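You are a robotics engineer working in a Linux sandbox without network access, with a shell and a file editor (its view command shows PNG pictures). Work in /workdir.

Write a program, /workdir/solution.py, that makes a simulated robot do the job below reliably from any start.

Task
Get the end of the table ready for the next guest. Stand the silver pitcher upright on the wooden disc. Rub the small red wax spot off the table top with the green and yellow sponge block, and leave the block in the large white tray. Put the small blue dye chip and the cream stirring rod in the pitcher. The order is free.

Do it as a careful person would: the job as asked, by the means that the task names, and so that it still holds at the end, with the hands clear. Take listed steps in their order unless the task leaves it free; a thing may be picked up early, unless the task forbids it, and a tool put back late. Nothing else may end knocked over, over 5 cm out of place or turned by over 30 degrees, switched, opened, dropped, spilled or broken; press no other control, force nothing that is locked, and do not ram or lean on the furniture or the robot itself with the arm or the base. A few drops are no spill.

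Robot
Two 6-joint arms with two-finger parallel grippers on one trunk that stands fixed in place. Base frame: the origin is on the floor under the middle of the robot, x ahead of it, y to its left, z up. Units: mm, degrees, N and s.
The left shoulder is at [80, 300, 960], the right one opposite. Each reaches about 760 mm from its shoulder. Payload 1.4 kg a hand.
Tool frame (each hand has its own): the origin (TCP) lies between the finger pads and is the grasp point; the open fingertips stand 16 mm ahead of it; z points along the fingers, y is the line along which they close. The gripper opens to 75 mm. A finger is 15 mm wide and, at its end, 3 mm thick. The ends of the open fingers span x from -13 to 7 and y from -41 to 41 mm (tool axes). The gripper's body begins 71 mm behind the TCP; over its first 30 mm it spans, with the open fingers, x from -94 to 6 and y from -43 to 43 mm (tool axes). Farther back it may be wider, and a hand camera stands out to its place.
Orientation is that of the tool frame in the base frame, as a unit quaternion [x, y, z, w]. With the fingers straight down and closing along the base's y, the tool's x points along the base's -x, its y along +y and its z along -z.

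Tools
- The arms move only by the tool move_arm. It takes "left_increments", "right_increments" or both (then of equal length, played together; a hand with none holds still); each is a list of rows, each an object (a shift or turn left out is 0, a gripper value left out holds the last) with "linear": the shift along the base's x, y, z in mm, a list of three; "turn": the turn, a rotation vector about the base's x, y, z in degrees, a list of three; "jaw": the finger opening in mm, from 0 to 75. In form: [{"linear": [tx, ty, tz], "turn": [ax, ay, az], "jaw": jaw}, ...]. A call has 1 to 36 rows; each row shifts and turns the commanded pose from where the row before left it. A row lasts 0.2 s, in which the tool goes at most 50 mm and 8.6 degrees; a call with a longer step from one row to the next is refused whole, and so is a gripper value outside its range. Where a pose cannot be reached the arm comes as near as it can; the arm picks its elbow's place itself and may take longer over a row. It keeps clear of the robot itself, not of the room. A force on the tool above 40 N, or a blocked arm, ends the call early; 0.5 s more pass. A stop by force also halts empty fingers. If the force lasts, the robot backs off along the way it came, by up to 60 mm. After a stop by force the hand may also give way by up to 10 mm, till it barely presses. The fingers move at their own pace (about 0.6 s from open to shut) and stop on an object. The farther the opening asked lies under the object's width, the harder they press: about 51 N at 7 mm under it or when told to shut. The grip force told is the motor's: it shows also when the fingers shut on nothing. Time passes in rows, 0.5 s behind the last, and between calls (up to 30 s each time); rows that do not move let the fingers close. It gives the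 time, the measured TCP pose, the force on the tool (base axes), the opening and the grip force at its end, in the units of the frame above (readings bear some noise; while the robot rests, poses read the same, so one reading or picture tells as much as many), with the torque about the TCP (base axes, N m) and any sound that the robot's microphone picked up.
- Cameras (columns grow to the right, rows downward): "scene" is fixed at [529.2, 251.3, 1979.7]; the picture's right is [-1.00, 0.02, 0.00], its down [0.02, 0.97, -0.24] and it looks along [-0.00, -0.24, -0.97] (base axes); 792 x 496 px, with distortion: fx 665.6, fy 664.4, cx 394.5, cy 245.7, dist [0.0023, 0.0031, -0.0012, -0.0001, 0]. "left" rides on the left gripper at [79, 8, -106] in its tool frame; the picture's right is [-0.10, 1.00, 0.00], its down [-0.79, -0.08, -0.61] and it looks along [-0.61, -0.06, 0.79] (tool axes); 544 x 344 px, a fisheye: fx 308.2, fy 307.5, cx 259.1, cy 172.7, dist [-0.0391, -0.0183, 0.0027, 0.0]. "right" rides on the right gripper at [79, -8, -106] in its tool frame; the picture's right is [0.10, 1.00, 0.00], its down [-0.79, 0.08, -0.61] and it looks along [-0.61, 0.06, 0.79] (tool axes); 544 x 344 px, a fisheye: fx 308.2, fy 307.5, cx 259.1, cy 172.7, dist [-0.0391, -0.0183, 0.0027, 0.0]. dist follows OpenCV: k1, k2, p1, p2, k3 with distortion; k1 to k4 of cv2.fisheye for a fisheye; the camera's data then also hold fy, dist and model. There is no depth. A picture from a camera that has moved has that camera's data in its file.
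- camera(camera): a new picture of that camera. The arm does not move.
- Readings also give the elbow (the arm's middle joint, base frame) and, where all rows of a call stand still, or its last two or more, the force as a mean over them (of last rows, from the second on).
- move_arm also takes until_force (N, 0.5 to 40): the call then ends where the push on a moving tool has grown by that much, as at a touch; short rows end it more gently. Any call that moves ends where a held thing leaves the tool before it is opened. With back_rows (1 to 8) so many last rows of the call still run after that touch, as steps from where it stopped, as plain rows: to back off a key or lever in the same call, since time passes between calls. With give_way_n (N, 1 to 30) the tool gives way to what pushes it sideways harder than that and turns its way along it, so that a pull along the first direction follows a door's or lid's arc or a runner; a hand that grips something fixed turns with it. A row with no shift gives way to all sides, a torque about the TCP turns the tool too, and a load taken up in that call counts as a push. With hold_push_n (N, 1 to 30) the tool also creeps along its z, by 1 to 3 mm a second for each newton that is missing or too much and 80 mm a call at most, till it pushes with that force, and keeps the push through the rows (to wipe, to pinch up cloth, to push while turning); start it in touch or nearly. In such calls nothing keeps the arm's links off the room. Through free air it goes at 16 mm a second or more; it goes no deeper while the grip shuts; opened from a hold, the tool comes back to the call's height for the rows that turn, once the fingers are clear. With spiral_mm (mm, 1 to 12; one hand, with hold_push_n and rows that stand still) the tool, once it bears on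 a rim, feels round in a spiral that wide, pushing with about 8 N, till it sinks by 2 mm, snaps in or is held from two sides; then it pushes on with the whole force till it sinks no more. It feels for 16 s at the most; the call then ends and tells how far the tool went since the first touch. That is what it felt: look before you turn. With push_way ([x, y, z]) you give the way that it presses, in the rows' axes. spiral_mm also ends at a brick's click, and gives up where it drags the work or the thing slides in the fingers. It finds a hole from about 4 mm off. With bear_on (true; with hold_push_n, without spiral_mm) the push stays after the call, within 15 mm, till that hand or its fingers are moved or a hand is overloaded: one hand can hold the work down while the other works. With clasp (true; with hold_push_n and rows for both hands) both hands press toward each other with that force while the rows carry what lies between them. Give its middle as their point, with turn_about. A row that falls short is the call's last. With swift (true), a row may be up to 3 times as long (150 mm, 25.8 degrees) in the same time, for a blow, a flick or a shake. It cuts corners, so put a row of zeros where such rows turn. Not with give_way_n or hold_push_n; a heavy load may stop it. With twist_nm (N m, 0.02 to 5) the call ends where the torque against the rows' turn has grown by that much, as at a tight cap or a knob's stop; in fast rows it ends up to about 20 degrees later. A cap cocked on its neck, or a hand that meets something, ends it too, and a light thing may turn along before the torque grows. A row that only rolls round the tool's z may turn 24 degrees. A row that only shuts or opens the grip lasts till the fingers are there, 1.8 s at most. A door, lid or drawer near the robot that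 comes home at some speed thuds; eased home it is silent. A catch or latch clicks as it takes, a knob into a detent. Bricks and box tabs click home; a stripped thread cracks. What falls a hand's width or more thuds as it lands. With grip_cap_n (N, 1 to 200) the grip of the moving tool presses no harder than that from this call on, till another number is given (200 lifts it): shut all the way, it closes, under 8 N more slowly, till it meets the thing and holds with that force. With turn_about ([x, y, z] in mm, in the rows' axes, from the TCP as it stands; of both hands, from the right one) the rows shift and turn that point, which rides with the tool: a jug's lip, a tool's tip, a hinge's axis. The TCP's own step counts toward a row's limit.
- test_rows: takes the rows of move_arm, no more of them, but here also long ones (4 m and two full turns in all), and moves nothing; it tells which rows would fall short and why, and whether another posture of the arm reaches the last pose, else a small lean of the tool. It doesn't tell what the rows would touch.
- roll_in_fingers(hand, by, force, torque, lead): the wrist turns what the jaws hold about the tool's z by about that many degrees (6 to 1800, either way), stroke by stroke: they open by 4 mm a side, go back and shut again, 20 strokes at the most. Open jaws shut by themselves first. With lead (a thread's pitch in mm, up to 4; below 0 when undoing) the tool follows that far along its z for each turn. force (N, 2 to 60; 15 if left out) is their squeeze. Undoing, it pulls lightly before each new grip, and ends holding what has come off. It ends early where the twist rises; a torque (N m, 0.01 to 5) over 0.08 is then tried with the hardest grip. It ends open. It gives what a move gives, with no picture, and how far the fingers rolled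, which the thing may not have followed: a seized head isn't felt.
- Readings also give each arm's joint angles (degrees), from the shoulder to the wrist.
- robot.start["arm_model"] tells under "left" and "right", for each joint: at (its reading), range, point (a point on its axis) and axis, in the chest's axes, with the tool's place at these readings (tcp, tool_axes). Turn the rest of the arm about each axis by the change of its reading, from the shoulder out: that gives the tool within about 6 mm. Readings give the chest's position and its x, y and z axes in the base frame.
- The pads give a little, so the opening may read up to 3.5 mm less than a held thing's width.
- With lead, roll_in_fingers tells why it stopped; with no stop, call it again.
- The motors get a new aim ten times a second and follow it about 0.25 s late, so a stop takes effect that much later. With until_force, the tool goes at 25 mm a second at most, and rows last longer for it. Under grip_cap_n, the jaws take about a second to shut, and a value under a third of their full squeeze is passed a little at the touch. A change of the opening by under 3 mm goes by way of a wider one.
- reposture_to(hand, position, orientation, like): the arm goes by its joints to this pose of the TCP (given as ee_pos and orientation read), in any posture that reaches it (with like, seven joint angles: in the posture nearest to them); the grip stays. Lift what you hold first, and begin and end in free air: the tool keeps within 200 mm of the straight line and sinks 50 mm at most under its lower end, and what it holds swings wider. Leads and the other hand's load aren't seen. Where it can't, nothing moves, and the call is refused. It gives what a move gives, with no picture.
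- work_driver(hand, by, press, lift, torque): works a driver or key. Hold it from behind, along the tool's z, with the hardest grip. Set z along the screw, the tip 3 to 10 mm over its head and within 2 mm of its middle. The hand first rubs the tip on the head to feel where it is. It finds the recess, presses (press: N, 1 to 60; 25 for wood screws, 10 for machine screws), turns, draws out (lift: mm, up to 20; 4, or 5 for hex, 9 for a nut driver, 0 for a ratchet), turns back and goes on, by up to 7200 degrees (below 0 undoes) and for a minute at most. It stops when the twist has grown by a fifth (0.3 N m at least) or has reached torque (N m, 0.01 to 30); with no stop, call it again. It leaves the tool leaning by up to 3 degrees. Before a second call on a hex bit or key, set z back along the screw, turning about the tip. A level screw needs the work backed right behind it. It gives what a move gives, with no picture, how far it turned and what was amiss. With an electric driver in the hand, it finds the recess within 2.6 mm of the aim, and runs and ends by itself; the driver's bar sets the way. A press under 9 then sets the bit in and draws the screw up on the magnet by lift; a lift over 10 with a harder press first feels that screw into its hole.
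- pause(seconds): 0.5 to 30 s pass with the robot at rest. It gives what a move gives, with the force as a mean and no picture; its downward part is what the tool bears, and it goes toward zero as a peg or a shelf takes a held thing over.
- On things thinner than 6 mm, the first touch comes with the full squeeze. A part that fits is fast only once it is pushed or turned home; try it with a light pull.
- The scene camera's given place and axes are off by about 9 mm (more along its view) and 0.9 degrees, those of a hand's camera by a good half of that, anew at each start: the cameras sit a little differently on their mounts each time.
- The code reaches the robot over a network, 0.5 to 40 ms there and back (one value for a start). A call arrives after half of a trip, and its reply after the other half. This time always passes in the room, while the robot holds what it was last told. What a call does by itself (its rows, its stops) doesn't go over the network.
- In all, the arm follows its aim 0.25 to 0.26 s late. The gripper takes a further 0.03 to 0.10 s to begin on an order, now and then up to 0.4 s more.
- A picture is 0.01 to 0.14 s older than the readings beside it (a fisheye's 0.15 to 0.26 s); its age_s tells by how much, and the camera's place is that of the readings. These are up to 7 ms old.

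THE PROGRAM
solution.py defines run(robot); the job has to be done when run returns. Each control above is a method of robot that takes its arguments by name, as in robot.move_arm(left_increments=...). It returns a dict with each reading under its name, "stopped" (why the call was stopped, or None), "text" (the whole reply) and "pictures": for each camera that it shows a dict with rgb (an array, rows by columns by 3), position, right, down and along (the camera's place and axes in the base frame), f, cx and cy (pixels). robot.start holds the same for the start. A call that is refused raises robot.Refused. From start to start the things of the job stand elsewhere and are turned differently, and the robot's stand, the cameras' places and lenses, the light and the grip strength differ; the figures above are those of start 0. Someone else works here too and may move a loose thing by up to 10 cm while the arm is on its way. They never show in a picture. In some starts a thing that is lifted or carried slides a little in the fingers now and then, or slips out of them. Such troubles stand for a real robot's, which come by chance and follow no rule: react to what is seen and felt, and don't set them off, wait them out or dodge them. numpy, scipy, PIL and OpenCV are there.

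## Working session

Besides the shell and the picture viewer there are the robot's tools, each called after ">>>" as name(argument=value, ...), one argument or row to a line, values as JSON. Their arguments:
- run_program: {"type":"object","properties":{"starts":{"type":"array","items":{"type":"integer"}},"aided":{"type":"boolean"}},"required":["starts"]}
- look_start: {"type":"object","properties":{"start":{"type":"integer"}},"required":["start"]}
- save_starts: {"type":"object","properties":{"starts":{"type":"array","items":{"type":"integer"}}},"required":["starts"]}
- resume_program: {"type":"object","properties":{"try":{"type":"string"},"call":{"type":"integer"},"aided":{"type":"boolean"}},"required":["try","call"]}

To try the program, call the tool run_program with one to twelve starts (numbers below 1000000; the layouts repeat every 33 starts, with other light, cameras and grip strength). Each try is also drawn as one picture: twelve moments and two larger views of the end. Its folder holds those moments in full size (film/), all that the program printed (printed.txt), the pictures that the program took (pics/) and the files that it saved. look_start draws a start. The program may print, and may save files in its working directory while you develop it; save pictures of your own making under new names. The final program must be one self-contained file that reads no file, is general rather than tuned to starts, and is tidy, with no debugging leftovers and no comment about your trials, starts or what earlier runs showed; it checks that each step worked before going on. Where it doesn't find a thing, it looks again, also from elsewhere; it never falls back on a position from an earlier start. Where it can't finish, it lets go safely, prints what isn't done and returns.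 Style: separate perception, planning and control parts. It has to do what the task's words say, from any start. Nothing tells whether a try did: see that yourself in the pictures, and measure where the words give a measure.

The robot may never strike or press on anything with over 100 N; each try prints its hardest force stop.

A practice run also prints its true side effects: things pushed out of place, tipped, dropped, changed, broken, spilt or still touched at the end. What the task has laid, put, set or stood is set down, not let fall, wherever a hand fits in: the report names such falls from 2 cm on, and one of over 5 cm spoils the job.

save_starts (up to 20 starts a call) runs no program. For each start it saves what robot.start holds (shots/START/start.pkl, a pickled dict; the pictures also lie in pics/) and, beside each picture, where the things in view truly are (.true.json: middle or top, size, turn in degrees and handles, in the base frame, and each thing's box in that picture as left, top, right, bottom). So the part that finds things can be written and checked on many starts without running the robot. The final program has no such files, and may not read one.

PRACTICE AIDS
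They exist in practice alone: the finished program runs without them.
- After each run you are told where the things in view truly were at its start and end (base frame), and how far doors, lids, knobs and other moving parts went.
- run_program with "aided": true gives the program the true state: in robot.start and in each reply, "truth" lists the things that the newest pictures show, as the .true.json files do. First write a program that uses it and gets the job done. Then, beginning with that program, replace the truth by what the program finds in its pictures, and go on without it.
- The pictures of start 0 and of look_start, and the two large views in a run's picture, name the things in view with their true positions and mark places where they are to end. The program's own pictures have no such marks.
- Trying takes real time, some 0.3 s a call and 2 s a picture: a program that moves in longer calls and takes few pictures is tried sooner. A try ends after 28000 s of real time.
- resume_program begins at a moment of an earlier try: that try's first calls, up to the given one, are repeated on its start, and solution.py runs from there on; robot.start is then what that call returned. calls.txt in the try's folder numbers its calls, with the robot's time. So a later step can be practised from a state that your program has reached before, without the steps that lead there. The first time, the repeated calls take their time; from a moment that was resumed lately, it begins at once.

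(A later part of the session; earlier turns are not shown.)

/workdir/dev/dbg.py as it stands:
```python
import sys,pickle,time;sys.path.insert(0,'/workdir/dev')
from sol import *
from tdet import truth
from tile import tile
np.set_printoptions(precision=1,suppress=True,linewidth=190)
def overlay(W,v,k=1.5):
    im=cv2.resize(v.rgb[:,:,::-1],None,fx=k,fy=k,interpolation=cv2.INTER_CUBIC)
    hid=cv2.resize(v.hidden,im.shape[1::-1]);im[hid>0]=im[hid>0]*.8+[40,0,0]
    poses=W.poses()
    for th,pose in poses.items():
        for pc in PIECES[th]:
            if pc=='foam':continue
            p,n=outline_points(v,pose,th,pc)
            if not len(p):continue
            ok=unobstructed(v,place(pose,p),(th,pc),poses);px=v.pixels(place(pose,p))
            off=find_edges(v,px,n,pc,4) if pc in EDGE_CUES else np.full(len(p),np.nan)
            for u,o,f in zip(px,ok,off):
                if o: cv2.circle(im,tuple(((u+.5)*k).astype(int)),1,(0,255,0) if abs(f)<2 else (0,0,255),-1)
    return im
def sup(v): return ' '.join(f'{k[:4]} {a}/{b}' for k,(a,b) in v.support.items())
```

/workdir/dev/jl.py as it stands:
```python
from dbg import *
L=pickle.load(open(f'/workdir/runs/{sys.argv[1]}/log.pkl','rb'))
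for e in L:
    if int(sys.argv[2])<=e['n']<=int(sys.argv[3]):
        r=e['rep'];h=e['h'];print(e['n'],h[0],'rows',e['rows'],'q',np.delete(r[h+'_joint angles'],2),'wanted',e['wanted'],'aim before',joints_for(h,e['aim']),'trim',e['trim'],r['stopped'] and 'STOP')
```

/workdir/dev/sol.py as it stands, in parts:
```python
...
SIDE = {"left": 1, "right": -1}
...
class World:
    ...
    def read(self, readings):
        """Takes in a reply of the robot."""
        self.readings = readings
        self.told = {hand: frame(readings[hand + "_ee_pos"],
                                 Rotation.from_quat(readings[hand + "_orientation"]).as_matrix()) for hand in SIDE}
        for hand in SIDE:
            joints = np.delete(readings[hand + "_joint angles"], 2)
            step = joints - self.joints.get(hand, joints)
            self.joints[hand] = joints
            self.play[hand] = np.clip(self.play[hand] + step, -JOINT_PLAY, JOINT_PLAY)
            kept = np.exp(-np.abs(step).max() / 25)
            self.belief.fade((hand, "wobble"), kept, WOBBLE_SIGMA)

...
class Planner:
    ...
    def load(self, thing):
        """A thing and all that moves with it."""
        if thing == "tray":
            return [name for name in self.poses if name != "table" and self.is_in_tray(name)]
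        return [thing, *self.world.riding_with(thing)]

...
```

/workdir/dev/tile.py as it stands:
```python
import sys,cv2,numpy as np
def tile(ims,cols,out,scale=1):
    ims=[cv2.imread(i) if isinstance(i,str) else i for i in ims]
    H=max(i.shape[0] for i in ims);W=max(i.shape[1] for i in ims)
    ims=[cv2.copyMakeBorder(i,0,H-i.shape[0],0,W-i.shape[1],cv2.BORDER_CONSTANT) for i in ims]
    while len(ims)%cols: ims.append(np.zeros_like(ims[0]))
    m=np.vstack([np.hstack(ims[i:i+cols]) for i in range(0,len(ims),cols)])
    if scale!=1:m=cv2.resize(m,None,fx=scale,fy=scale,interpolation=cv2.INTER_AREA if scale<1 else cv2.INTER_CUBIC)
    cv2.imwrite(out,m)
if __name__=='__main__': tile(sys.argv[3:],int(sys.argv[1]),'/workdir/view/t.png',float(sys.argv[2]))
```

```bash
cd /workdir/dev && python3 - <<'EOF'
from dbg import *
import glob,re,collections
kinds=collections.Counter()
for f in sorted(glob.glob('/workdir/runs/0[12]*/log.pkl')):
    L=pickle.load(open(f,'rb'));n=0
    for e in L:
        for l in e['rep']['text'].split('\n'):
            if l and not re.match(r'(clock|chest|(left|right)_|stops so far|(left|right) joints allow)',l):
                kinds[re.sub(r'[-\d.]+','N',l)[:110]]+=1
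                if not l.startswith('stopped') and n<4: n+=1;print(f.split('/')[-2],e['n'],e['rows'],e['held'],l[:230],np.delete(e['rep'][e['h']+'_joint angles'],2))
for k,v in kinds.most_common(): print(v,k)
print(L[0]['rep'].keys())
EOF
```

```text
013_start11272 230 7 rod left hand out of reach, approached as far as the arm can: row 4 (row 4: joint 5, 6 at its end (1 is at the shoulder); short by 3.0 mm and 3.0 degrees) [  3.5  48.3  72.2 -28.6   2.1 116.8]
013_start11272 232 11 None left hand out of reach, approached as far as the arm can: row 2 (row 2: joint 5, 6 at its end (1 is at the shoulder); short by 4.0 mm and 2.0 degrees) [  3.8  48.5  71.8 -30.5   2.3 116.2]
013_start2060 161 4 chip heard: thud [ 29.8  44.9  48.2  56.3  26.9 -56.6]
020_start21439 1 14 None left hand out of reach, approached as far as the arm can: row 1 (row 1: the arm would meet the robot's body; short by 17.0 mm and 1.0 degrees) [  0.6 -51.7 164.2  29.2  91.2 -15.1]
020_start21439 4 36 None left hand out of reach, approached as far as the arm can: row 1 (row 1: the arm would meet the robot's body; short by 5.0 mm and 1.0 degrees) [  0.9 -52.4 164.1  29.3  91.3 -15. ]
020_start21439 5 5 None left hand out of reach, approached as far as the arm can: row 1 (row 1: the arm would meet the robot's body; short by 7.0 mm and 1.0 degrees) [  0.9 -52.4 164.1  29.3  91.4 -15. ]
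020_start21439 6 14 None left hand out of reach, approached as far as the arm can: row 1 (row 1: the arm would meet the robot's body; short by 14.0 mm and 2.0 degrees) [  1.5 -52.3 164.1  29.2  91.6 -14.7]
020_start23487 146 4 None right hand out of reach, approached as far as the arm can: row 2 (row 2: the arm would meet the robot's body; short by 10.0 mm and 1.0 degrees) [ 75.  -57.9 143.4  54.2 141.7  51.6]
020_start23487 149 9 None right hand out of reach, approached as far as the arm can: row 5 (row 5: the arm would meet the robot's body; short by 3.0 mm and 0.0 degrees) [ 65.8 -60.5 148.   44.2 135.5  41.9]
020_start23487 178 17 None right hand out of reach, approached as far as the arm can: row 1 (row 1: the arm would meet the robot's body; short by 4.0 mm and 2.0 degrees) [-22.8 -57.8 150.8  45.6  25.5 -38.1]
020_start23487 180 36 None right hand out of reach, approached as far as the arm can: row 17 (row 17: joint 3 at its end (1 is at the shoulder); short by 4.0 mm and 1.0 degrees) [  6.4 -70.7 175.1  -1.9  23.9 -17.9]
020_start24511 1 14 None left hand out of reach, approached as far as the arm can: row 1 (row 1: the arm would meet the robot's body; short by 19.0 mm and 1.0 degrees) [  0.5 -51.4 163.2  27.3  91.  -16. ]
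020_start24511 4 36 None left hand out of reach, approached as far as the arm can: row 3 (row 3: the arm would meet the robot's body; short by 8.0 mm and 1.0 degrees) [  2.4 -52.  165.2  25.6  91.6 -16. ]
020_start24511 5 4 None left hand out of reach, approached as far as the arm can: row 1 (row 1: the arm would meet the robot's body; short by 7.0 mm and 1.0 degrees) [  2.4 -52.  165.2  25.6  91.6 -16. ]
020_start24511 6 13 None left hand out of reach, approached as far as the arm can: row 1 (row 1: the arm would meet the robot's body; short by 7.0 mm and 1.0 degrees) [  3.4 -49.9 163.6  26.3  91.2 -15.9]
74 left hand out of reach, approached as far as the arm can: row N (row N: the arm would meet the robot's body; s
4 stopped in row N (right hand): the held thing left the tool; the commanded pose is now the measured one
4 stopped in row N (left hand): the arm was blocked; the commanded pose is now the measured one
4 right hand out of reach, approached as far as the arm can: row N (row N: the arm would meet the robot's body; 
4 right hand out of reach, approached as far as the arm can: row N (row N: joint N at its end (N is at the shoul
2 left hand out of reach, approached as far as the arm can: row N (row N: joint N, N at its end (N is at the sho
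2 stopped in row N (right hand): the force on the tool passed its limit at N N (the readings are from after the 
2 left hand out of reach, approached as far as the arm can: row N (row N: joint N at its end (N is at the should
1 stopped in row N (left hand): the force on the tool passed its limit at N N (the readings are from after the s
1 heard: thud
1 stopped in row N (left hand): the held thing left the tool; the commanded pose is now the measured one
dict_keys(['stopped', 'text', 'clock', 'left_ee_pos', 'left_orientation', 'left_force', 'left_mean force', 'left_wrist_torque', 'left_opening', 'left_finger_force', 'left_joint angles', 'left_elbow', 'right_ee_pos', 'right_orientation', 'right_force', 'right_mean force', 'right_wrist_torque', 'right_opening', 'right_finger_force', 'right_joint angles', 'right_elbow', "left joints allow a turn about the tool's z of", 'chest position', 'chest axes'])
```

```bash
cd /workdir/dev && python3 - <<'EOF'
from dbg import *
import glob,collections
c=collections.defaultdict(list)
for f in glob.glob('/workdir/shots/*/start.pkl'):
    st=pickle.load(open(f,'rb'));s=int(f.split('/')[-2])
    for h in SIDE: c[(h,)+tuple(int(round(x/4)*4) for x in np.delete(st[h+'_joint angles'],2)[:3])].append((s,s%33,st[h+'_ee_pos']))
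for k in sorted(c): print(k,len(c[k]),c[k][0][2],sorted({x[1] for x in c[k]}) if len(c[k])>6 else [x[:2] for x in c[k]])
EOF
grep -v "NOTE None" ../runs/020_start23487/full.txt | sed -n '/STEP #141/,$p' | cut -c1-200; python3 jl.py 020_start23487 141 193 | cut -c1-170
```

```text
('left', -16, 24, 92) 5 [374.5, 407.8, 893.1] [(233, 2), (35, 2), (2, 2), (200, 2), (266, 2)]
('left', -16, 24, 96) 20 [380.2, 407.0, 886.4] [3, 5, 17, 29, 32]
('left', -16, 28, 92) 2 [380.4, 408.6, 886.2] [(296, 32), (263, 32)]
('left', 0, -52, 164) 6 [248.7, 313.4, 880.5] [(256, 25), (286, 22), (253, 22), (25, 25), (220, 22), (289, 25)]
('left', 0, 4, 88) 40 [306.1, 300.6, 1033.9] [8, 9, 11, 14, 15, 16, 23, 24, 28, 31]
('left', 0, 8, 120) 32 [306.1, 301.1, 885.5] [0, 1, 7, 10, 12, 19, 21, 27]
('left', 0, 28, 92) 31 [397.6, 300.6, 886.3] [4, 6, 13, 18, 20, 26, 30]
('left', 0, 28, 96) 3 [397.6, 302.8, 865.2] [(283, 19), (22, 22), (250, 19)]
('left', 0, 36, 104) 1 [395.5, 305.0, 773.5] [(223, 25)]
('right', -36, 0, 92) 40 [236.8, -463.8, 1035.1] [8, 9, 11, 14, 15, 16, 23, 24, 28, 31]
('right', -16, 8, 120) 27 [292.6, -377.8, 884.5] [4, 6, 13, 18, 20, 30]
('right', -16, 24, 92) 3 [380.7, -409.2, 890.3] [(2, 2), (200, 2), (266, 2)]
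('right', -16, 24, 96) 14 [377.2, -407.6, 885.0] [3, 5, 17, 29, 32]
('right', -16, 28, 92) 2 [379.8, -409.1, 886.4] [(233, 2), (35, 2)]
('right', -16, 28, 96) 8 [378.7, -406.9, 884.5] [3, 5, 17, 29]
('right', 0, 8, 116) 4 [310.7, -300.8, 887.4] [(286, 22), (253, 22), (223, 25), (22, 22)]
('right', 0, 8, 120) 42 [306.6, -299.0, 884.7] [0, 1, 7, 10, 12, 19, 21, 22, 25, 26, 27]
STEP #141 t305 pitcher>disc 0.0 r/62H
  47 #144 t313 right tabl 17/40 tray 27/41 spon 24/27 pitc 66/84 rod 1/6 | pit(-9,-4,-0) dis(-12,-3,-0) tra(-12,-1,0) rod(-12,-13,3) spo(-12,-1,0) jar(-10,-1,0)
  48 #145 t313 scene tabl 106/106 tray 89/89 disc 35/35 spon 34/34 pitc 46/56 rod 11/19 | pit(-9,-4,-0) dis(-12,-3,-0) tra(-12,-1,0) rod(-13,-13,3) spo(-12,-1,0) jar(-10,-1,0)
  49 #147 t315 right tabl 19/41 tray 24/40 spon 24/27 pitc 65/83 rod 1/4 | pit(-9,-4,-0) dis(-12,-3,-0) tra(-12,-1,0) rod(-12,-13,3) spo(-11,-1,0) jar(-10,-1,0)
  50 #148 t315 scene tabl 106/106 tray 89/89 disc 35/35 spon 34/34 pitc 49/56 rod 11/19 | pit(-9,-4,-0) dis(-12,-3,-0) tra(-11,-1,0) rod(-12,-13,3) spo(-11,-1,0) jar(-10,-1,0)
     grip err [ 11.7   3.5 -15.1] 2.9 force [-2.6  1.5  2.1]
  51 #161 t339 right tabl 17/39 tray 30/42 spon 17/17 rod 1/7 pitc 63/76 | pit(-9,-4,-4)tilt 11/10 dis(-11,-3,-0) tra(-11,-1,0) rod(-11,-13,1) spo(-11,-1,-0) jar(-9,-1,0)
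     held pitcher 21.3 58.5 [ 0.7 -0.6  1.2 -0.4 -1.   0.1]
With the pitcher: no place for it is in reach.
   RECOVER #161 no place for it is in reach
  52 #164 t349 right tabl 1/35 tray 0/18 disc 9/15 rod 5/7 pitc 65/76 | pit(-10,-2,-8)tilt 3/4 dis(-11,-3,-0) tra(-11,-1,0) rod(-6,-12,-4) spo(-11,-1,-0) jar(-9,-1,0)
     held pitcher 21.3 59.4 [ 0.8 -0.9  1.  -0.5 -1.1  0.3]
  53 #165 t349 scene tabl 98/98 tray 89/89 disc 35/35 spon 34/34 rod 12/18 pitc 45/52 | pit(-8,-1,-6)tilt 3/4 dis(-11,-3,-0) tra(-11,-1,0) rod(-5,-11,-3) spo(-11,-1,-0) jar(-9,-1,0)
     held pitcher 21.3 59.4 [ 0.5 -0.6  1.  -0.5 -1.8  0.6]
  54 #179 t374 scene tabl 99/107 tray 89/89 disc 35/35 spon 34/34 rod 0/18 pitc 5/62 | pit(43,8,0) dis(-11,-3,-0) tra(-11,-1,0) rod(53,-2,4) spo(-11,-1,-0) jar(-9,-1,0)
   after: pit(-10,-4,0) dis(-11,-3,-0) tra(-11,-1,0) rod(-8,-7,0) spo(-11,-1,-0) jar(-9,-1,0) inside {'rod', 'chip'} wax 0 offdisc 393
STEP #182 t383 pitcher>disc 0.6 r/74H
  55 #186 t391 right pitc 28/40 | pit(-10,-3,-0) dis(-11,-3,-0) tra(-11,-1,0) rod(-8,-6,0) spo(-11,-1,0) jar(-9,-1,0)
  56 #187 t391 scene tabl 90/90 tray 89/89 disc 35/35 spon 34/34 pitc 47/57 rod 15/15 | pit(-9,-3,-0) dis(-11,-3,-0) tra(-11,-1,0) rod(-8,-7,0) spo(-11,-1,0) jar(-9,-1,0)
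   #189 NOTE stopped in row 9 (right hand): the force on the tool passed its limit at 60 N (the readings are from after the stop); the commanded pose is now the measured one 
With the pitcher: the right arm was stopped: stopped in row 9 (right hand): the force on the tool passed its limit at 60 N (the readings are from after the stop); the commanded pose is now the measure
   RECOVER #189 the right arm was stopped: stopped in row 9 (right hand): the force on the tool passed its limit at 60 N (the readings are from after the stop); the commanded pose is now the measured 
   !! pouring pitcher moved [ 368. -115.  956.] -> [422. -60. 956.] before look 57
  57 #194 t412 scene tabl 96/100 tray 89/89 disc 35/35 spon 34/34 pitc 1/61 rod 0/15 | pit(-64,-55,-0) dis(-11,-3,-0) tra(-11,-1,0) rod(-67,-48,0) spo(-11,-1,0) jar(-9,-1,0)
   after: pit(-8,-5,0) dis(-11,-3,-0) tra(-11,-1,0) rod(-12,-15,4) spo(-11,-1,0) jar(-9,-1,0) inside {'rod', 'chip'} wax 0 offdisc 327
STEP #194 t412 pitcher>disc 0.7 r/62H
  58 #197 t420 right tabl 19/24 tray 21/24 disc 10/10 spon 5/7 pitc 54/64 rod 8/13 | pit(-8,-5,0) dis(-11,-3,-0) tra(-11,-1,0) rod(-12,-14,4) spo(-11,-1,0) jar(-9,-1,0)
  59 #198 t420 scene tabl 91/93 tray 89/89 disc 35/35 spon 34/34 pitc 50/59 rod 11/17 | pit(-8,-5,0) dis(-11,-3,-0) tra(-11,-1,0) rod(-12,-14,4) spo(-11,-1,0) jar(-9,-1,0)
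  60 #200 t423 right tabl 16/25 tray 19/26 disc 5/6 pitc 74/83 | pit(-8,-5,0) dis(-11,-3,-0) tra(-11,-1,0) rod(-12,-14,4) spo(-11,-1,0) jar(-9,-1,0)
  61 #201 t423 scene tabl 88/89 tray 89/89 disc 35/35 spon 34/34 pitc 36/46 rod 11/17 | pit(-8,-5,0) dis(-11,-3,-0) tra(-11,-1,0) rod(-12,-15,4) spo(-11,-1,0) jar(-9,-1,0)
     grip err [ 4.7 -1.5  1.8] 0.9 force [ 0.  -1.5 -1. ]
  62 #212 t440 right tabl 19/23 tray 21/24 disc 6/6 pitc 76/83 | pit(-9,-5,-2)tilt 2/2 dis(-11,-3,-0) tra(-11,-1,0) rod(-13,-14,1) spo(-11,-1,0) jar(-9,-1,0)
     held pitcher 20.1 58.8 [ 0.2 -1.4 -0.6  0.1  0.2  1.8]
  63 #214 t445 right tabl 28/44 disc 20/20 pitc 71/84 | pit(-12,-4,-3)tilt 2/2 dis(-12,-4,-0) tra(-11,-1,0) rod(-15,-13,1) spo(-11,-1,0) jar(-9,-1,0)
     held pitcher 20.1 59.2 [ 0.3 -1.4 -0.8  0.1  0.1  1.9]
  64 #215 t445 scene tabl 83/83 tray 89/89 disc 22/22 spon 34/34 rod 14/19 pitc 19/23 | pit(-13,-4,-3)tilt 2/2 dis(-12,-3,-0) tra(-11,-1,0) rod(-17,-14,0) spo(-11,-1,0) jar(-9,-1,0)
     held pitcher 20.1 59.2 [ 0.8 -1.4 -1.  -0.   0.3  1.9]
  65 #217 t449 right tabl 26/38 disc 20/27 pitc 74/84 | pit(-12,-3,-2)tilt 1/1 dis(-12,-3,-0) tra(-11,-1,0) rod(-17,-12,1) spo(-11,-1,0) jar(-9,-1,0)
     held pitcher 20.1 58.8 [ 0.6 -1.4 -1.  -0.  -0.1  1.9]
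  66 #218 t449 scene tabl 83/83 tray 80/80 spon 34/34 rod 13/18 pitc 18/19 | pit(-12,-4,-2)tilt 2/1 dis(-12,-3,-0) tra(-11,-1,0) rod(-16,-13,1) spo(-11,-1,0) jar(-9,-1,0)
     held pitcher 20.1 58.8 [ 0.5 -1.3 -0.9 -0.8 -0.1  1.9]
  67 #231 t474 scene tabl 102/102 tray 89/89 spon 34/34 rod 12/17 pitc 55/61 | pit(-10,-4,-0) dis(-12,-3,-0) tra(-11,-1,0) rod(-16,-13,3) spo(-11,-1,0) jar(-9,-1,0)
   after: pit(-10,-4,-0) dis(-12,-3,-0) tra(-11,-1,0) rod(-11,-17,3) spo(-11,-1,0) jar(-9,-1,0) inside {'rod', 'chip'} wax 0 offdisc 1
The job is done.
142 r rows 4 q [-32.5  -5.7  82.5  78.2  89.5  -0.4] wanted [-32.2  -5.1  81.7  78.8  89.8  -0.1] aim before [-32.2  -5.8  82.5  77.6  89.7  -0.1] trim [ 0.1 -0.  -0.1 -0
143 r rows 16 q [ 87.1 -52.6 139.3  70.2 148.7  70.6] wanted [ 86.1 -53.2 140.   69.6 148.6  68.1] aim before [-32.1  -5.1  81.6  78.5  89.9   0.1] trim [ 0.1 -0.  -0.1 -
146 r rows 4 q [ 75.  -57.9 143.4  54.2 141.7  51.6] wanted [ 69.4 -60.  147.2  48.1 139.   42.9] aim before [ 86.4 -53.8 140.5  68.9 149.   68.6] trim [-0.3 -0.3  0.2 -0
149 r rows 9 q [ 65.8 -60.5 148.   44.2 135.5  41.9] wanted [ 57.8 -60.1 151.5  36.1 130.1  31.9] aim before [ 68.9 -60.8 147.9  47.2 138.7  41.8] trim [-2.  -1.1  1.7 -2
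150 r rows 6 q [ 65.6 -59.7 148.3  44.  134.1  41.9] wanted [ 58.  -60.1 151.5  36.  130.4  31.8] aim before [ 55.7 -61.3 153.8  33.7 128.8  29.6] trim [-2.  -0.9  2.  -2
151 r rows 6 q [ 66.4 -60.3 148.1  44.7 134.9  42.6] wanted [ 58.  -59.9 151.5  36.  130.4  31.8] aim before [ 55.9 -60.4 154.   33.6 128.1  29.6] trim [-2.  -1.2  2.  -2
152 r rows 6 q [ 66.4 -59.7 148.3  44.6 135.   42.7] wanted [ 58.4 -60.1 151.3  36.3 130.8  32.5] aim before [ 55.9 -61.3 154.   33.6 128.1  29.5] trim [-2.  -0.9  2.  -2
153 r rows 9 q [ 56.7 -59.4 152.3  34.9 128.3  32.8] wanted [ 50.3 -57.3 154.7  26.2 124.4  26.1] aim before [ 56.3 -60.4 153.8  34.  128.5  30.2] trim [-2.  -1.2  2.  -2
154 r rows 6 q [ 56.4 -58.7 152.5  34.6 128.   32. ] wanted [ 50.  -57.3 154.7  25.9 124.1  25.3] aim before [ 48.1 -57.8 157.2  23.9 122.   23.9] trim [-2.  -0.3  2.  -2
155 r rows 6 q [ 56.2 -58.  152.7  34.3 127.6  31.7] wanted [ 50.  -57.3 154.7  25.9 124.1  25.3] aim before [ 47.8 -57.  157.2  23.5 121.8  23. ] trim [-2.   0.6  2.  -2
156 r rows 6 q [ 56.3 -57.6 152.5  34.7 127.5  32. ] wanted [ 50.  -57.3 154.7  25.8 124.2  25.2] aim before [ 47.8 -56.1 157.2  23.5 121.8  23. ] trim [-2.  1.  2. -2. -
157 r rows 6 q [ 63.2 -56.4 150.2  42.4 130.9  41. ] wanted [ 56.3 -57.6 152.5  34.7 127.5  32. ] aim before [ 47.8 -55.7 157.2  23.5 121.8  23. ] trim [-2.   1.2  2.  -2
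158 r rows 10 q [ 59.4 -58.6 146.4  38.6 131.6  33.8] wanted [ 52.6 -58.2 149.7  32.1 126.7  27.6] aim before [ 54.3 -56.4 154.5  32.7 125.5  30. ] trim [-2.   1.2  2.  -
159 r rows 6 q [ 55.2 -58.6 148.2  35.7 128.7  29.5] wanted [ 52.2 -58.4 149.7  31.7 126.7  26.7] aim before [ 50.4 -58.2 150.2  25.5 126.   25.1] trim [-2.   1.2  2.  -2
160 r rows 5 q [ 54.1 -58.8 149.5  33.6 127.7  28. ] wanted [ 52.2 -58.4 149.9  31.6 126.3  26.7] aim before [ 47.3 -57.3 152.5  22.4 124.1  21.8] trim [-2.   1.2  2.  -2
162 r rows 5 q [ 56.2 -56.8 145.8  37.8 128.1  29.5] wanted [ 54.1 -57.7 145.9  36.  127.7  28. ] aim before [ 46.1 -57.  153.6  21.  122.5  20.2] trim [-2.   1.2  2.  -2
163 r rows 14 q [ -4.1 -40.3 157.2  -6.   38.1 -18.8] wanted [  1.1 -33.2 154.2  -9.8  43.6 -13.7] aim before [ 47.9 -56.  148.8  26.3 123.1  21.5] trim [-2.   1.2  2.  -
166 r rows 6 q [ -2.4 -38.1 157.8  -8.4  40.3 -16.4] wanted [  0.8 -34.2 156.3 -12.6  43.6 -13. ] aim before [ -5.1 -32.1 158.2 -20.6  36.  -20.1] trim [-2.   1.2  2.  -2
167 r rows 6 q [ -0.4 -37.3 157.8  -9.3  42.2 -14.1] wanted [  1.3 -34.1 156.2 -12.6  44.  -12.2] aim before [ -2.9 -30.2 158.  -23.4  39.  -16.9] trim [-2.   1.2  2.  -2
168 r rows 5 q [  0.4 -36.7 156.7  -9.3  42.9 -12.9] wanted [  1.3 -34.1 156.2 -12.5  44.  -12.2] aim before [ -1.2 -29.1 157.4 -23.4  40.7 -14.7] trim [-2.   1.2  2.  -2
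169 r rows 5 q [  1.  -36.7 155.8  -9.4  43.7 -12.4] wanted [  1.3 -34.1 156.  -12.5  44.  -12.2] aim before [ -0.2 -29.1 156.4 -23.4  41.8 -13.5] trim [-2.   1.2  2.  -2
170 r rows 6 q [  1.4 -36.4 159.4 -13.1  44.2 -12. ] wanted [  1.3 -32.4 158.7 -16.9  44.  -12.2] aim before [  0.4 -29.1 155.9 -23.4  42.5 -13.1] trim [-2.   1.2  2.  -2
171 r rows 5 q [  1.2 -36.5 159.3 -12.8  44.1 -12.2] wanted [  1.3 -32.3 158.9 -16.9  44.1 -12.2] aim before [  0.5 -27.4 159.7 -27.8  42.7 -13. ] trim [-2.   1.2  2.  -2
172 r rows 5 q [  1.  -36.  158.5 -12.7  43.6 -13. ] wanted [  1.1 -32.4 158.8 -16.6  44.  -12.4] aim before [  0.2 -27.3 158.6 -27.8  42.1 -13.7] trim [-2.   1.2  2.  -2
173 r rows 5 q [  1.  -36.2 158.5 -12.1  43.9 -13.2] wanted [  0.9 -32.3 158.6 -16.5  43.6 -13.1] aim before [  0.  -27.4 158.2 -27.5  41.9 -13.9] trim [-2.   1.2  2.  -2
174 r rows 5 q [  0.7 -36.  160.  -13.8  43.6 -13. ] wanted [  0.9 -31.6 159.8 -18.5  43.9 -13.1] aim before [ -0.1 -27.3 158.9 -27.3  42.  -14.2] trim [-2.   1.2  2.  -2
175 r rows 7 q [ -0.2 -43.7 160.5  -3.   43.2 -13.9] wanted [  0.7 -36.  160.  -13.8  43.6 -13. ] aim before [ -0.2 -26.6 160.5 -29.4  42.3 -13.9] trim [-2.   1.2  2.  -2
176 r rows 7 q [ -0.9 -50.6 160.3   6.2  42.7 -14.8] wanted [ -0.2 -43.7 160.5  -3.   43.2 -13.9] aim before [ -1.3 -34.8 162.  -15.8  41.6 -15. ] trim [-2.   1.2  2.  -2
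177 r rows 12 q [-22.  -58.  151.9  42.4  25.4 -37.6] wanted [-18.1 -55.4 154.5  30.2  28.5 -31.2] aim before [ -2.2 -42.5 162.5  -5.   41.2 -15.9] trim [-2.   1.2  2.  -
178 r rows 17 q [-22.8 -57.8 150.8  45.6  25.5 -38.1] wanted [-32.   -5.2  82.2  78.   90.    0. ] aim before [-20.2 -54.7 156.   28.6  26.1 -33.5] trim [-0.4  2.   2.  -
180 r rows 36 q [  6.4 -70.7 175.1  -1.9  23.9 -17.9] wanted [-22.8 -57.8 150.8  45.6  25.5 -38.1] aim before [-32.6  -2.6  83.7  76.4  89.6   0.8] trim [-2.  2. -2.  2. 
181 r rows 8 q [  7.5 -70.  175.1  -2.1  24.2 -18.7] wanted [-22.8 -57.8 150.8  45.6  25.5 -38.1] aim before [-29.6 -49.7 141.1  53.1  34.3 -34.5] trim [-2.  2. -2.  2.  
182 r rows 16 q [-18.1 -55.5 148.8  43.2  27.7 -31.6] wanted [-32.   -5.2  82.2  78.   90.    0. ] aim before [-24.8 -55.8 148.8  47.6  27.5 -36.1] trim [-2.  2. -2.  2. 
183 r rows 36 q [ 15.4 -45.7 174.7 -28.8  25.3 -13.9] wanted [-18.1 -55.5 148.8  43.2  27.7 -31.6] aim before [-34.2  -2.6  79.7  80.4  92.3   2.3] trim [-2.  2. -2.  2. 
184 r rows 11 q [ 16.8 -42.2 175.  -33.7  25.  -14.3] wanted [-18.1 -55.5 148.8  43.2  27.7 -31.6] aim before [-27.9 -46.5 136.1  55.4  37.9 -29.6] trim [-2.  2. -2.  2. 
185 r rows 5 q [ 14.6 -55.5 167.9 -11.   27.7 -28.8] wanted [-21.  -61.3 148.   35.2  27.9 -28.2] aim before [-20.1 -53.5 146.8  45.2  29.7 -29.6] trim [-2.  2. -2.  2.  
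188 r rows 24 q [ 37.6 -11.1 154.3 -24.9  19.6 -66.3] wanted [ 14.6 -55.5 167.9 -11.   27.7 -28.8] aim before [-23.1 -59.9 145.5  36.8  30.3 -25.9] trim [-2.  -0.3 -2.   
189 r rows 10 q [ 20.7 -38.  169.3 -34.2  33.2 -22.6] wanted [ -2.4 -55.8 157.9   8.8  42.6 -14.7] aim before [ 12.6 -55.8 165.9  -9.   29.7 -26.8] trim [-2.  -0.3 -2.   
190 r rows 5 q [ 19.2 -38.3 168.4 -32.4  34.6 -22.5] wanted [ 20.7 -38.  169.3 -34.2  33.2 -22.6] aim before [ 20.7 -37.9 169.3 -34.2  33.2 -22.6] trim [-2.  -0.3 -2.   2
191 r rows 5 q [ 17.6 -38.4 167.6 -31.1  35.9 -22.2] wanted [ 19.2 -38.3 168.4 -32.4  34.6 -22.5] aim before [ 18.7 -38.3 167.3 -32.2  35.2 -20.6] trim [-2.  -0.3 -2.   2
192 r rows 11 q [ 15.4 -44.8 157.1 -14.6  37.2 -21.8] wanted [ 17.6 -44.2 158.4 -16.1  35.9 -22.2] aim before [ 17.2 -38.6 166.4 -30.4  36.6 -20.5] trim [-2.  -0.3 -2.   
193 r rows 21 q [-33.3  -5.8  82.2  78.7  90.8   0.5] wanted [-32.   -5.2  82.2  78.   90.    0. ] aim before [ 15.4 -45.  155.9 -13.7  38.2 -19.9] trim [-1.1 -0.1 -1.5  
```

```bash
cd /workdir; ls; wc -l parts/*; cp -r parts parts_v5; cat dev/rec.py
```

```text
dev
parts
parts_v1
parts_v2
parts_v3
parts_v4
pics
runs
shots
solution.py
start0
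view
   276 parts/p0_base.py
   369 parts/p1_see.py
   253 parts/p2_fit.py
   420 parts/p3_world.py
   200 parts/p4_space.py
   709 parts/p5_plan.py
   159 parts/p6_arms.py
   356 parts/p7_job.py
  2742 total
from dbg import *
import copy,traceback,glob,os
class Rec:
    """dev wrapper: records calls"""
    def __init__(s,r): s.r=r;s.start=r.start;s.Refused=r.Refused;s.log=[];s.job=None;s.truth=None;s.n=0;s.pic=None
    def move_arm(s,**k):
        rep=s.r.move_arm(**k);s.n+=1;h='left' if 'left_increments' in k else 'right';a=s.job.arms[h]
        s.log.append(dict(n=s.n,h=h,rows=len(k[h+'_increments']),first=k[h+'_increments'][0],last=k[h+'_increments'][-1]=={},aim=a.aim.copy(),wanted=a.wanted.copy(),lead=a.lead.copy(),trim=a.trim.copy(),lt=None if a.load_trim is None else a.load_trim.copy(),force=a.force.copy(),lever=a.lever.copy(),held=s.job.world.held(h),rep={x:v for x,v in rep.items() if x not in('pictures','truth')}))
        extra=[l for l in rep['text'].split('\n') if l and not l.startswith(('clock','left','right','chest','stops so far','stopped in'))]
        if extra or rep['stopped']: print(f'   #{s.n} NOTE',rep['stopped'],' / '.join(extra)[:300])
        return rep
    def camera(s,**k):
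        rep=s.r.camera(**k);s.n+=1;s.truth=rep.get('truth');s.pic=rep['pictures'][k['camera']];return rep
    def __getattr__(s,n): return getattr(s.r,n)
CAP=850
KEY=dict(pitcher='pitcher',disc='lid',tray='tray',chip='chip',rod='rod',sponge='sponge',jar='jar')
MID=dict(pitcher=(27.5,0,56),disc=(0,0,7),tray=(0,0,20),chip=(0,0,6),rod=(0,0,7),sponge=(0,0,16),jar=(0,0,25))
def errs(R,W,names=None):
    o=[]
    for th in names or KEY:
        for t in R.truth or []:
            if KEY[th] in t['name'] and th in W.anchors and not (th=='chip' and W.holders.get(th)=='pitcher'):
                e=place(W.pose(th),np.array([MID[th]],float))[0]-t['centre'];o.append(f"{th[:3]}({e[0]:.0f},{e[1]:.0f},{e[2]:.0f})"+(f"tilt {tilt_of(W.pose(th)):.0f}/{t.get('tilt')}" if th in W.holders and th in('pitcher','sponge') else ''))
    return ' '.join(o)
def d(t): 
    return f"{t.thing}>{'wax>'*(len(t.stations)>1)}{t.stations[-1].base} {t.cost:.1f}"+(f" {t.hand[0]}/{lean_of(t.grip):.0f}"+(f'+{t.tip}' if t.tip else '')+('H' if t.thing=='pitcher' and np.hypot(*t.grip[:2,3])>85 else '') if t.hand else '')
class DJob(Job):
    def __init__(s,robot):
        R=Rec(robot);R.job=s;super().__init__(R);s.k=0;s.hist=[];s.brief=[];s.last={};s.free=set()
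    def say(s,*a):
        t=' '.join(map(str,a));print(t);s.brief.append(t)
    def view(s,c):
        v=super().view(c);s.k+=1;W=copy.copy(s.world);W.readings={k:x for k,x in W.readings.items() if k not in('pictures','truth')}
        pickle.dump((W,c,s.robot.pic,s.robot.truth),open(f'w{s.k:03d}.pkl','wb'))
        for t in s.robot.truth or []:
            n=t['name'];p=np.array(t['centre'])
            if n in s.last and np.linalg.norm(p-s.last[n])>4 and n not in s.free and not any(KEY.get(x,x) in n for x in s.moving): s.say(f'   !! {n} moved',s.last[n],'->',p,f'before look {s.k}')
            s.last[n]=p;s.free.discard(n)
        for n in s.last:
            if any(KEY.get(x,x) in n for x in list(s.moving)+[k for k,h in s.world.holders.items() if h=='pitcher']): s.free.add(n)
        return v
    moving=()
    def look(s,c):
        v=super().look(c);W=s.world;cv2.imwrite(f'o{s.k:03d}_{c}.jpg',overlay(W,v));print(f'  {s.k} #{s.robot.n} t{W.readings["clock"]:.0f}',c,sup(v),'|',errs(s.robot,W))
        for th,h in W.holders.items():
            if h in SIDE: print('     held',th,W.opening(h),W.readings[h+'_finger_force'],W.belief.get(th))
        return v
    def attempt(s,t):
        if s.world.readings['clock']>CAP: raise Trouble('time cap')
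        s.say(f'STEP #{s.robot.n} t{s.world.readings["clock"]:.0f}',d(t));s.load=s.planner().load(t.thing);s.moving=[];super().attempt(t);W=s.world
        s.say('   after:',errs(s.robot,W),'inside',W.seen_inside,'wax',None if W.wax is None else len(W.wax),'offdisc %.0f'%flat_distance(W.pose('pitcher'),W.pose('disc')) if t.stations[-1].base=='disc' and 'pitcher' in W.anchors else '')
    def approach(s,t):
        super().approach(t);s.moving=s.load+(['wick'] if t.thing=='tray' else []);tgt=s.world.pose(t.thing)@t.grip;print('     grip err',(inverse(tgt)@s.world.tool(t.hand))[:3,3],'%.1f'%gap_between(tgt,s.world.tool(t.hand))[1],'force',s.world.force(t.hand))
    def notice_moves(s,h,t):
        r=super().notice_moves(h,t)
        if r[0] or r[1]: s.say('   NOTICED',t,r,'look',s.k,errs(s.robot,s.world))
        return r
    def recover(s,h):
        s.say('   RECOVER',f'#{s.robot.n}',sys.exc_info()[1]);super().recover(h)
def run(robot):
    import sol,builtins
    J=DJob(robot);sol.Job=lambda r:J;out=open('full.txt','w',buffering=1);real=sys.stdout;sys.stdout=out
    try: sol.run(robot)
    except Exception: J.say(traceback.format_exc()[-700:])
    finally:
        sys.stdout=real;out.close();pickle.dump(J.robot.log,open('log.pkl','wb'))
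        print('\n'.join(l for l in J.brief if not l.startswith('   after')));print(open('full.txt').read().split('\n')[-2], 't=%.0f'%J.world.readings['clock'],'cpu %.0f'%time.process_time())
```

```bash
cd /workdir; cat parts/p6_arms.py
```

```text
# ======================================================================================
# Control: moving an arm
# ======================================================================================

class Trouble(Exception):
    """A step did not go as planned."""


class Stalled(Trouble):
    """The arm was stopped as blocked, though it presses on nothing."""


# The longest row, in mm and degrees, at each pace.
LONGEST, QUICK, STEADY, GENTLE = (45.0, 8.0), (32.0, 7.0), (16.0, 4.0), (7.0, 2.0)
MOST_ROWS = 36

# The joints' stiffness in N m a degree, and how many degrees friction lets them trail.
STIFFNESS = np.radians([80, 80, 80, 10, 10, 10])
STICTION = np.array([0.16, 0.58, 0.5, 0.38, 0.33, 0.27])


def steps_between(start, end, pace):
    """The poses after each row of a straight move."""
    shift, angle = gap_between(start, end)
    return between(start, end, np.linspace(0, 1, int(max(shift / pace[0], angle / pace[1])) + 2))[1:]


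class Arm:
    """One arm.  Its joints are soft, so they are aimed beyond where they should be by what friction and
    the load take, and by a bounded trim that is learnt from where they come to rest."""

    def __init__(self, robot, world, hand):
        self.robot, self.world, self.hand = robot, world, hand
        self.aim, self.wanted = world.told[hand], world.joints[hand]
        self.lead, self.trim, self.load_trim = np.zeros(6), np.zeros(6), None
        self.force, self.lever = np.zeros(3), np.zeros(3)

    def send(self, aims, jaw=None, **options):
        """Aims the tool at some poses in turn, then sets the fingers if an opening is given, and lets all settle."""
        poses = [self.aim]
        for aim in aims:
            poses += list(steps_between(poses[-1], aim, LONGEST))
        rows = [{"linear": (b - a)[:3, 3].tolist(), "turn": to_rotvec(b[:3, :3] @ a[:3, :3].T).tolist()}
                for a, b in zip(poses, poses[1:])]
        rows += [{}, {}] if jaw is None else [{"jaw": min(float(jaw), FULL_OPENING)}, {}, {}]
        try:
            for first in range(0, len(rows), MOST_ROWS):
                self.play(rows[first:first + MOST_ROWS], poses[min(first + MOST_ROWS, len(poses) - 1)], options)
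                if jaw is None and self.has_lost_its_load():
                    raise Trouble(f"the {self.world.held(self.hand)} has slipped out of the fingers")
        except Trouble:
            self.wanted, self.lead = self.world.joints[self.hand], np.zeros(6)
            raise

    def play(self, rows, aim, options):
        """One call of the robot, whose rows end at an aim; a stop leaves the aim where the tool is."""
        try:
            reply = self.robot.move_arm(**{self.hand + "_increments": rows}, **options)
        except self.robot.Refused as refusal:
            raise Trouble(f"a move was refused: {refusal}")
        self.world.read(reply)
        self.aim = self.world.told[self.hand] if reply["stopped"] else aim
        if reply["stopped"]:
            stalled = "blocked" in reply["stopped"] and np.linalg.norm(self.world.force(self.hand)) < 8
            raise (Stalled if stalled else Trouble)(f"the {self.hand} arm was stopped: {reply['stopped']}")

    def has_lost_its_load(self):
        load = self.world.held(self.hand)
        return load is not None and self.world.opening(self.hand) < HOLDS[load].widths[0]

    def aim_for(self, joints):
        """The pose that the tool must be told for the joints to stand at some readings."""
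        tool, points, axes = arm_chain(self.hand, joints)
        torque = (np.cross(place(tool, self.lever[None]) - points, self.force / 1000) * axes).sum(-1)
        aimed = joints + self.lead + self.trim + torque / STIFFNESS + (0 if self.load_trim is None else self.load_trim)
        lowest = np.maximum(JOINT_LOW, [-180, -180, STRAIGHT_ELBOW + 6, -180, -180, -180])
        return tool_pose(self.hand, np.clip(aimed, lowest, JOINT_HIGH))

    def paced(self, postures, pace):
        """A posture for each row of a move through some postures, easing in and out."""
        corners = np.vstack([self.wanted, postures])
        if np.isnan(corners).any():
            raise Trouble(f"a pose is out of the {self.hand} arm's reach")
        dense = np.vstack([corners[:1]] + [np.linspace(a, b, int(np.abs(b - a).max() * 3) + 2)[1:]
                                           for a, b in zip(corners, corners[1:])])
        poses = tool_pose(self.hand, dense)
        shift, angle = gap_between(poses[:-1], poses[1:])
        spent = np.append(0, np.cumsum(np.maximum(shift / pace[0], angle / pace[1]) + 1e-9))
        count = int(spent[-1] + 1.8)
        steps = np.minimum(np.minimum(np.arange(1, count + 1), np.arange(count, 0, -1)) / 2, 1)
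        return np.stack([np.interp(np.cumsum(steps) * spent[-1] / steps.sum(), spent, column) for column in dense.T], 1)

    def follow(self, postures, pace, learn=0.4):
        """Moves through postures and comes to rest; a share of the error that is left goes into the trim.

        A new load is first taken up on the spot."""
        aims, paced = [], self.paced(postures, pace)
        if gap_between(self.aim, self.aim_for(self.wanted))[0] > 28:
            self.send(self.easing_off())
        for joints in paced:
            self.lead = np.clip(self.lead + 4 * (joints - self.wanted), -STICTION, STICTION)
            self.wanted = joints
            aims.append(self.aim_for(joints))
        self.send(aims)
        error = learn * (self.wanted - self.world.joints[self.hand])
        if self.load_trim is None:
            self.trim = np.clip(self.trim + error, -2, 2)
        else:
            self.load_trim = np.clip(self.load_trim + error, -4, 4)
        self.wanted = self.world.joints[self.hand]

    def line_to(self, target):
        """The postures on a straight move of the tool."""
        tool = self.world.tool(self.hand)
        joints = self.world.joints_to(self.hand, np.vstack([tool[None], steps_between(tool, target, (10, 2.5))]))
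        return joints[1:] + np.nan_to_num(self.world.joints[self.hand] - joints[0])

    def move(self, target, pace=STEADY, within=None, learn=0.4):
        """Moves the tool in a straight line, and then corrects its place till it is within so many mm."""
        self.follow(self.line_to(target), pace, learn)
        for _ in range(3 if within else 0):
            shift, angle = gap_between(self.world.tool(self.hand), target)
            if shift < within and angle < 1.2:
                break
            with suppress(Stalled):
                self.follow(self.line_to(target), GENTLE, learn=0.6)

    def travel(self, goal, short=0.0):
        """Goes by a free way to a posture, or stops so many mm short of it."""
        world, hand = self.world, self.hand
        space = Space(world, hand, without=world.riding_with(hand))
        route = None if np.isnan(goal).any() else space.route(self.wanted, goal)
        if route is None:
            raise Trouble(f"the {hand} arm has no free way")
        beyond = np.flatnonzero(gap_between(tool_pose(hand, route), tool_pose(hand, goal))[0] >= short)
        if len(beyond):
            self.follow(route[:beyond[-1] + 1], QUICK if world.held(hand) is None else STEADY)

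    def exert(self, force, lever=(0, 0, 0)):
        """From now on the tool pushes with a force, which acts at a point of its frame."""
        self.force, self.lever, self.load_trim = np.array(force, float), np.array(lever, float), np.zeros(6)

    def easing_off(self):
        """Aims that take away what was aimed beyond the joints' friction, so that they do not creep on."""
        self.lead = np.zeros(6)
        return steps_between(self.aim, self.aim_for(self.wanted), GENTLE)

    def relax(self):
        """Eases off till the tool pushes on nothing."""
        self.force, self.load_trim = np.zeros(3), None
        self.send(self.easing_off())
        self.wanted = self.world.joints[self.hand]

    def set_jaws(self, opening, squeeze=200):
        """Opens or shuts the fingers, and tells the opening that they came to."""
        self.send(self.easing_off(), opening, grip_cap_n=squeeze)
        return self.world.opening(self.hand)
```

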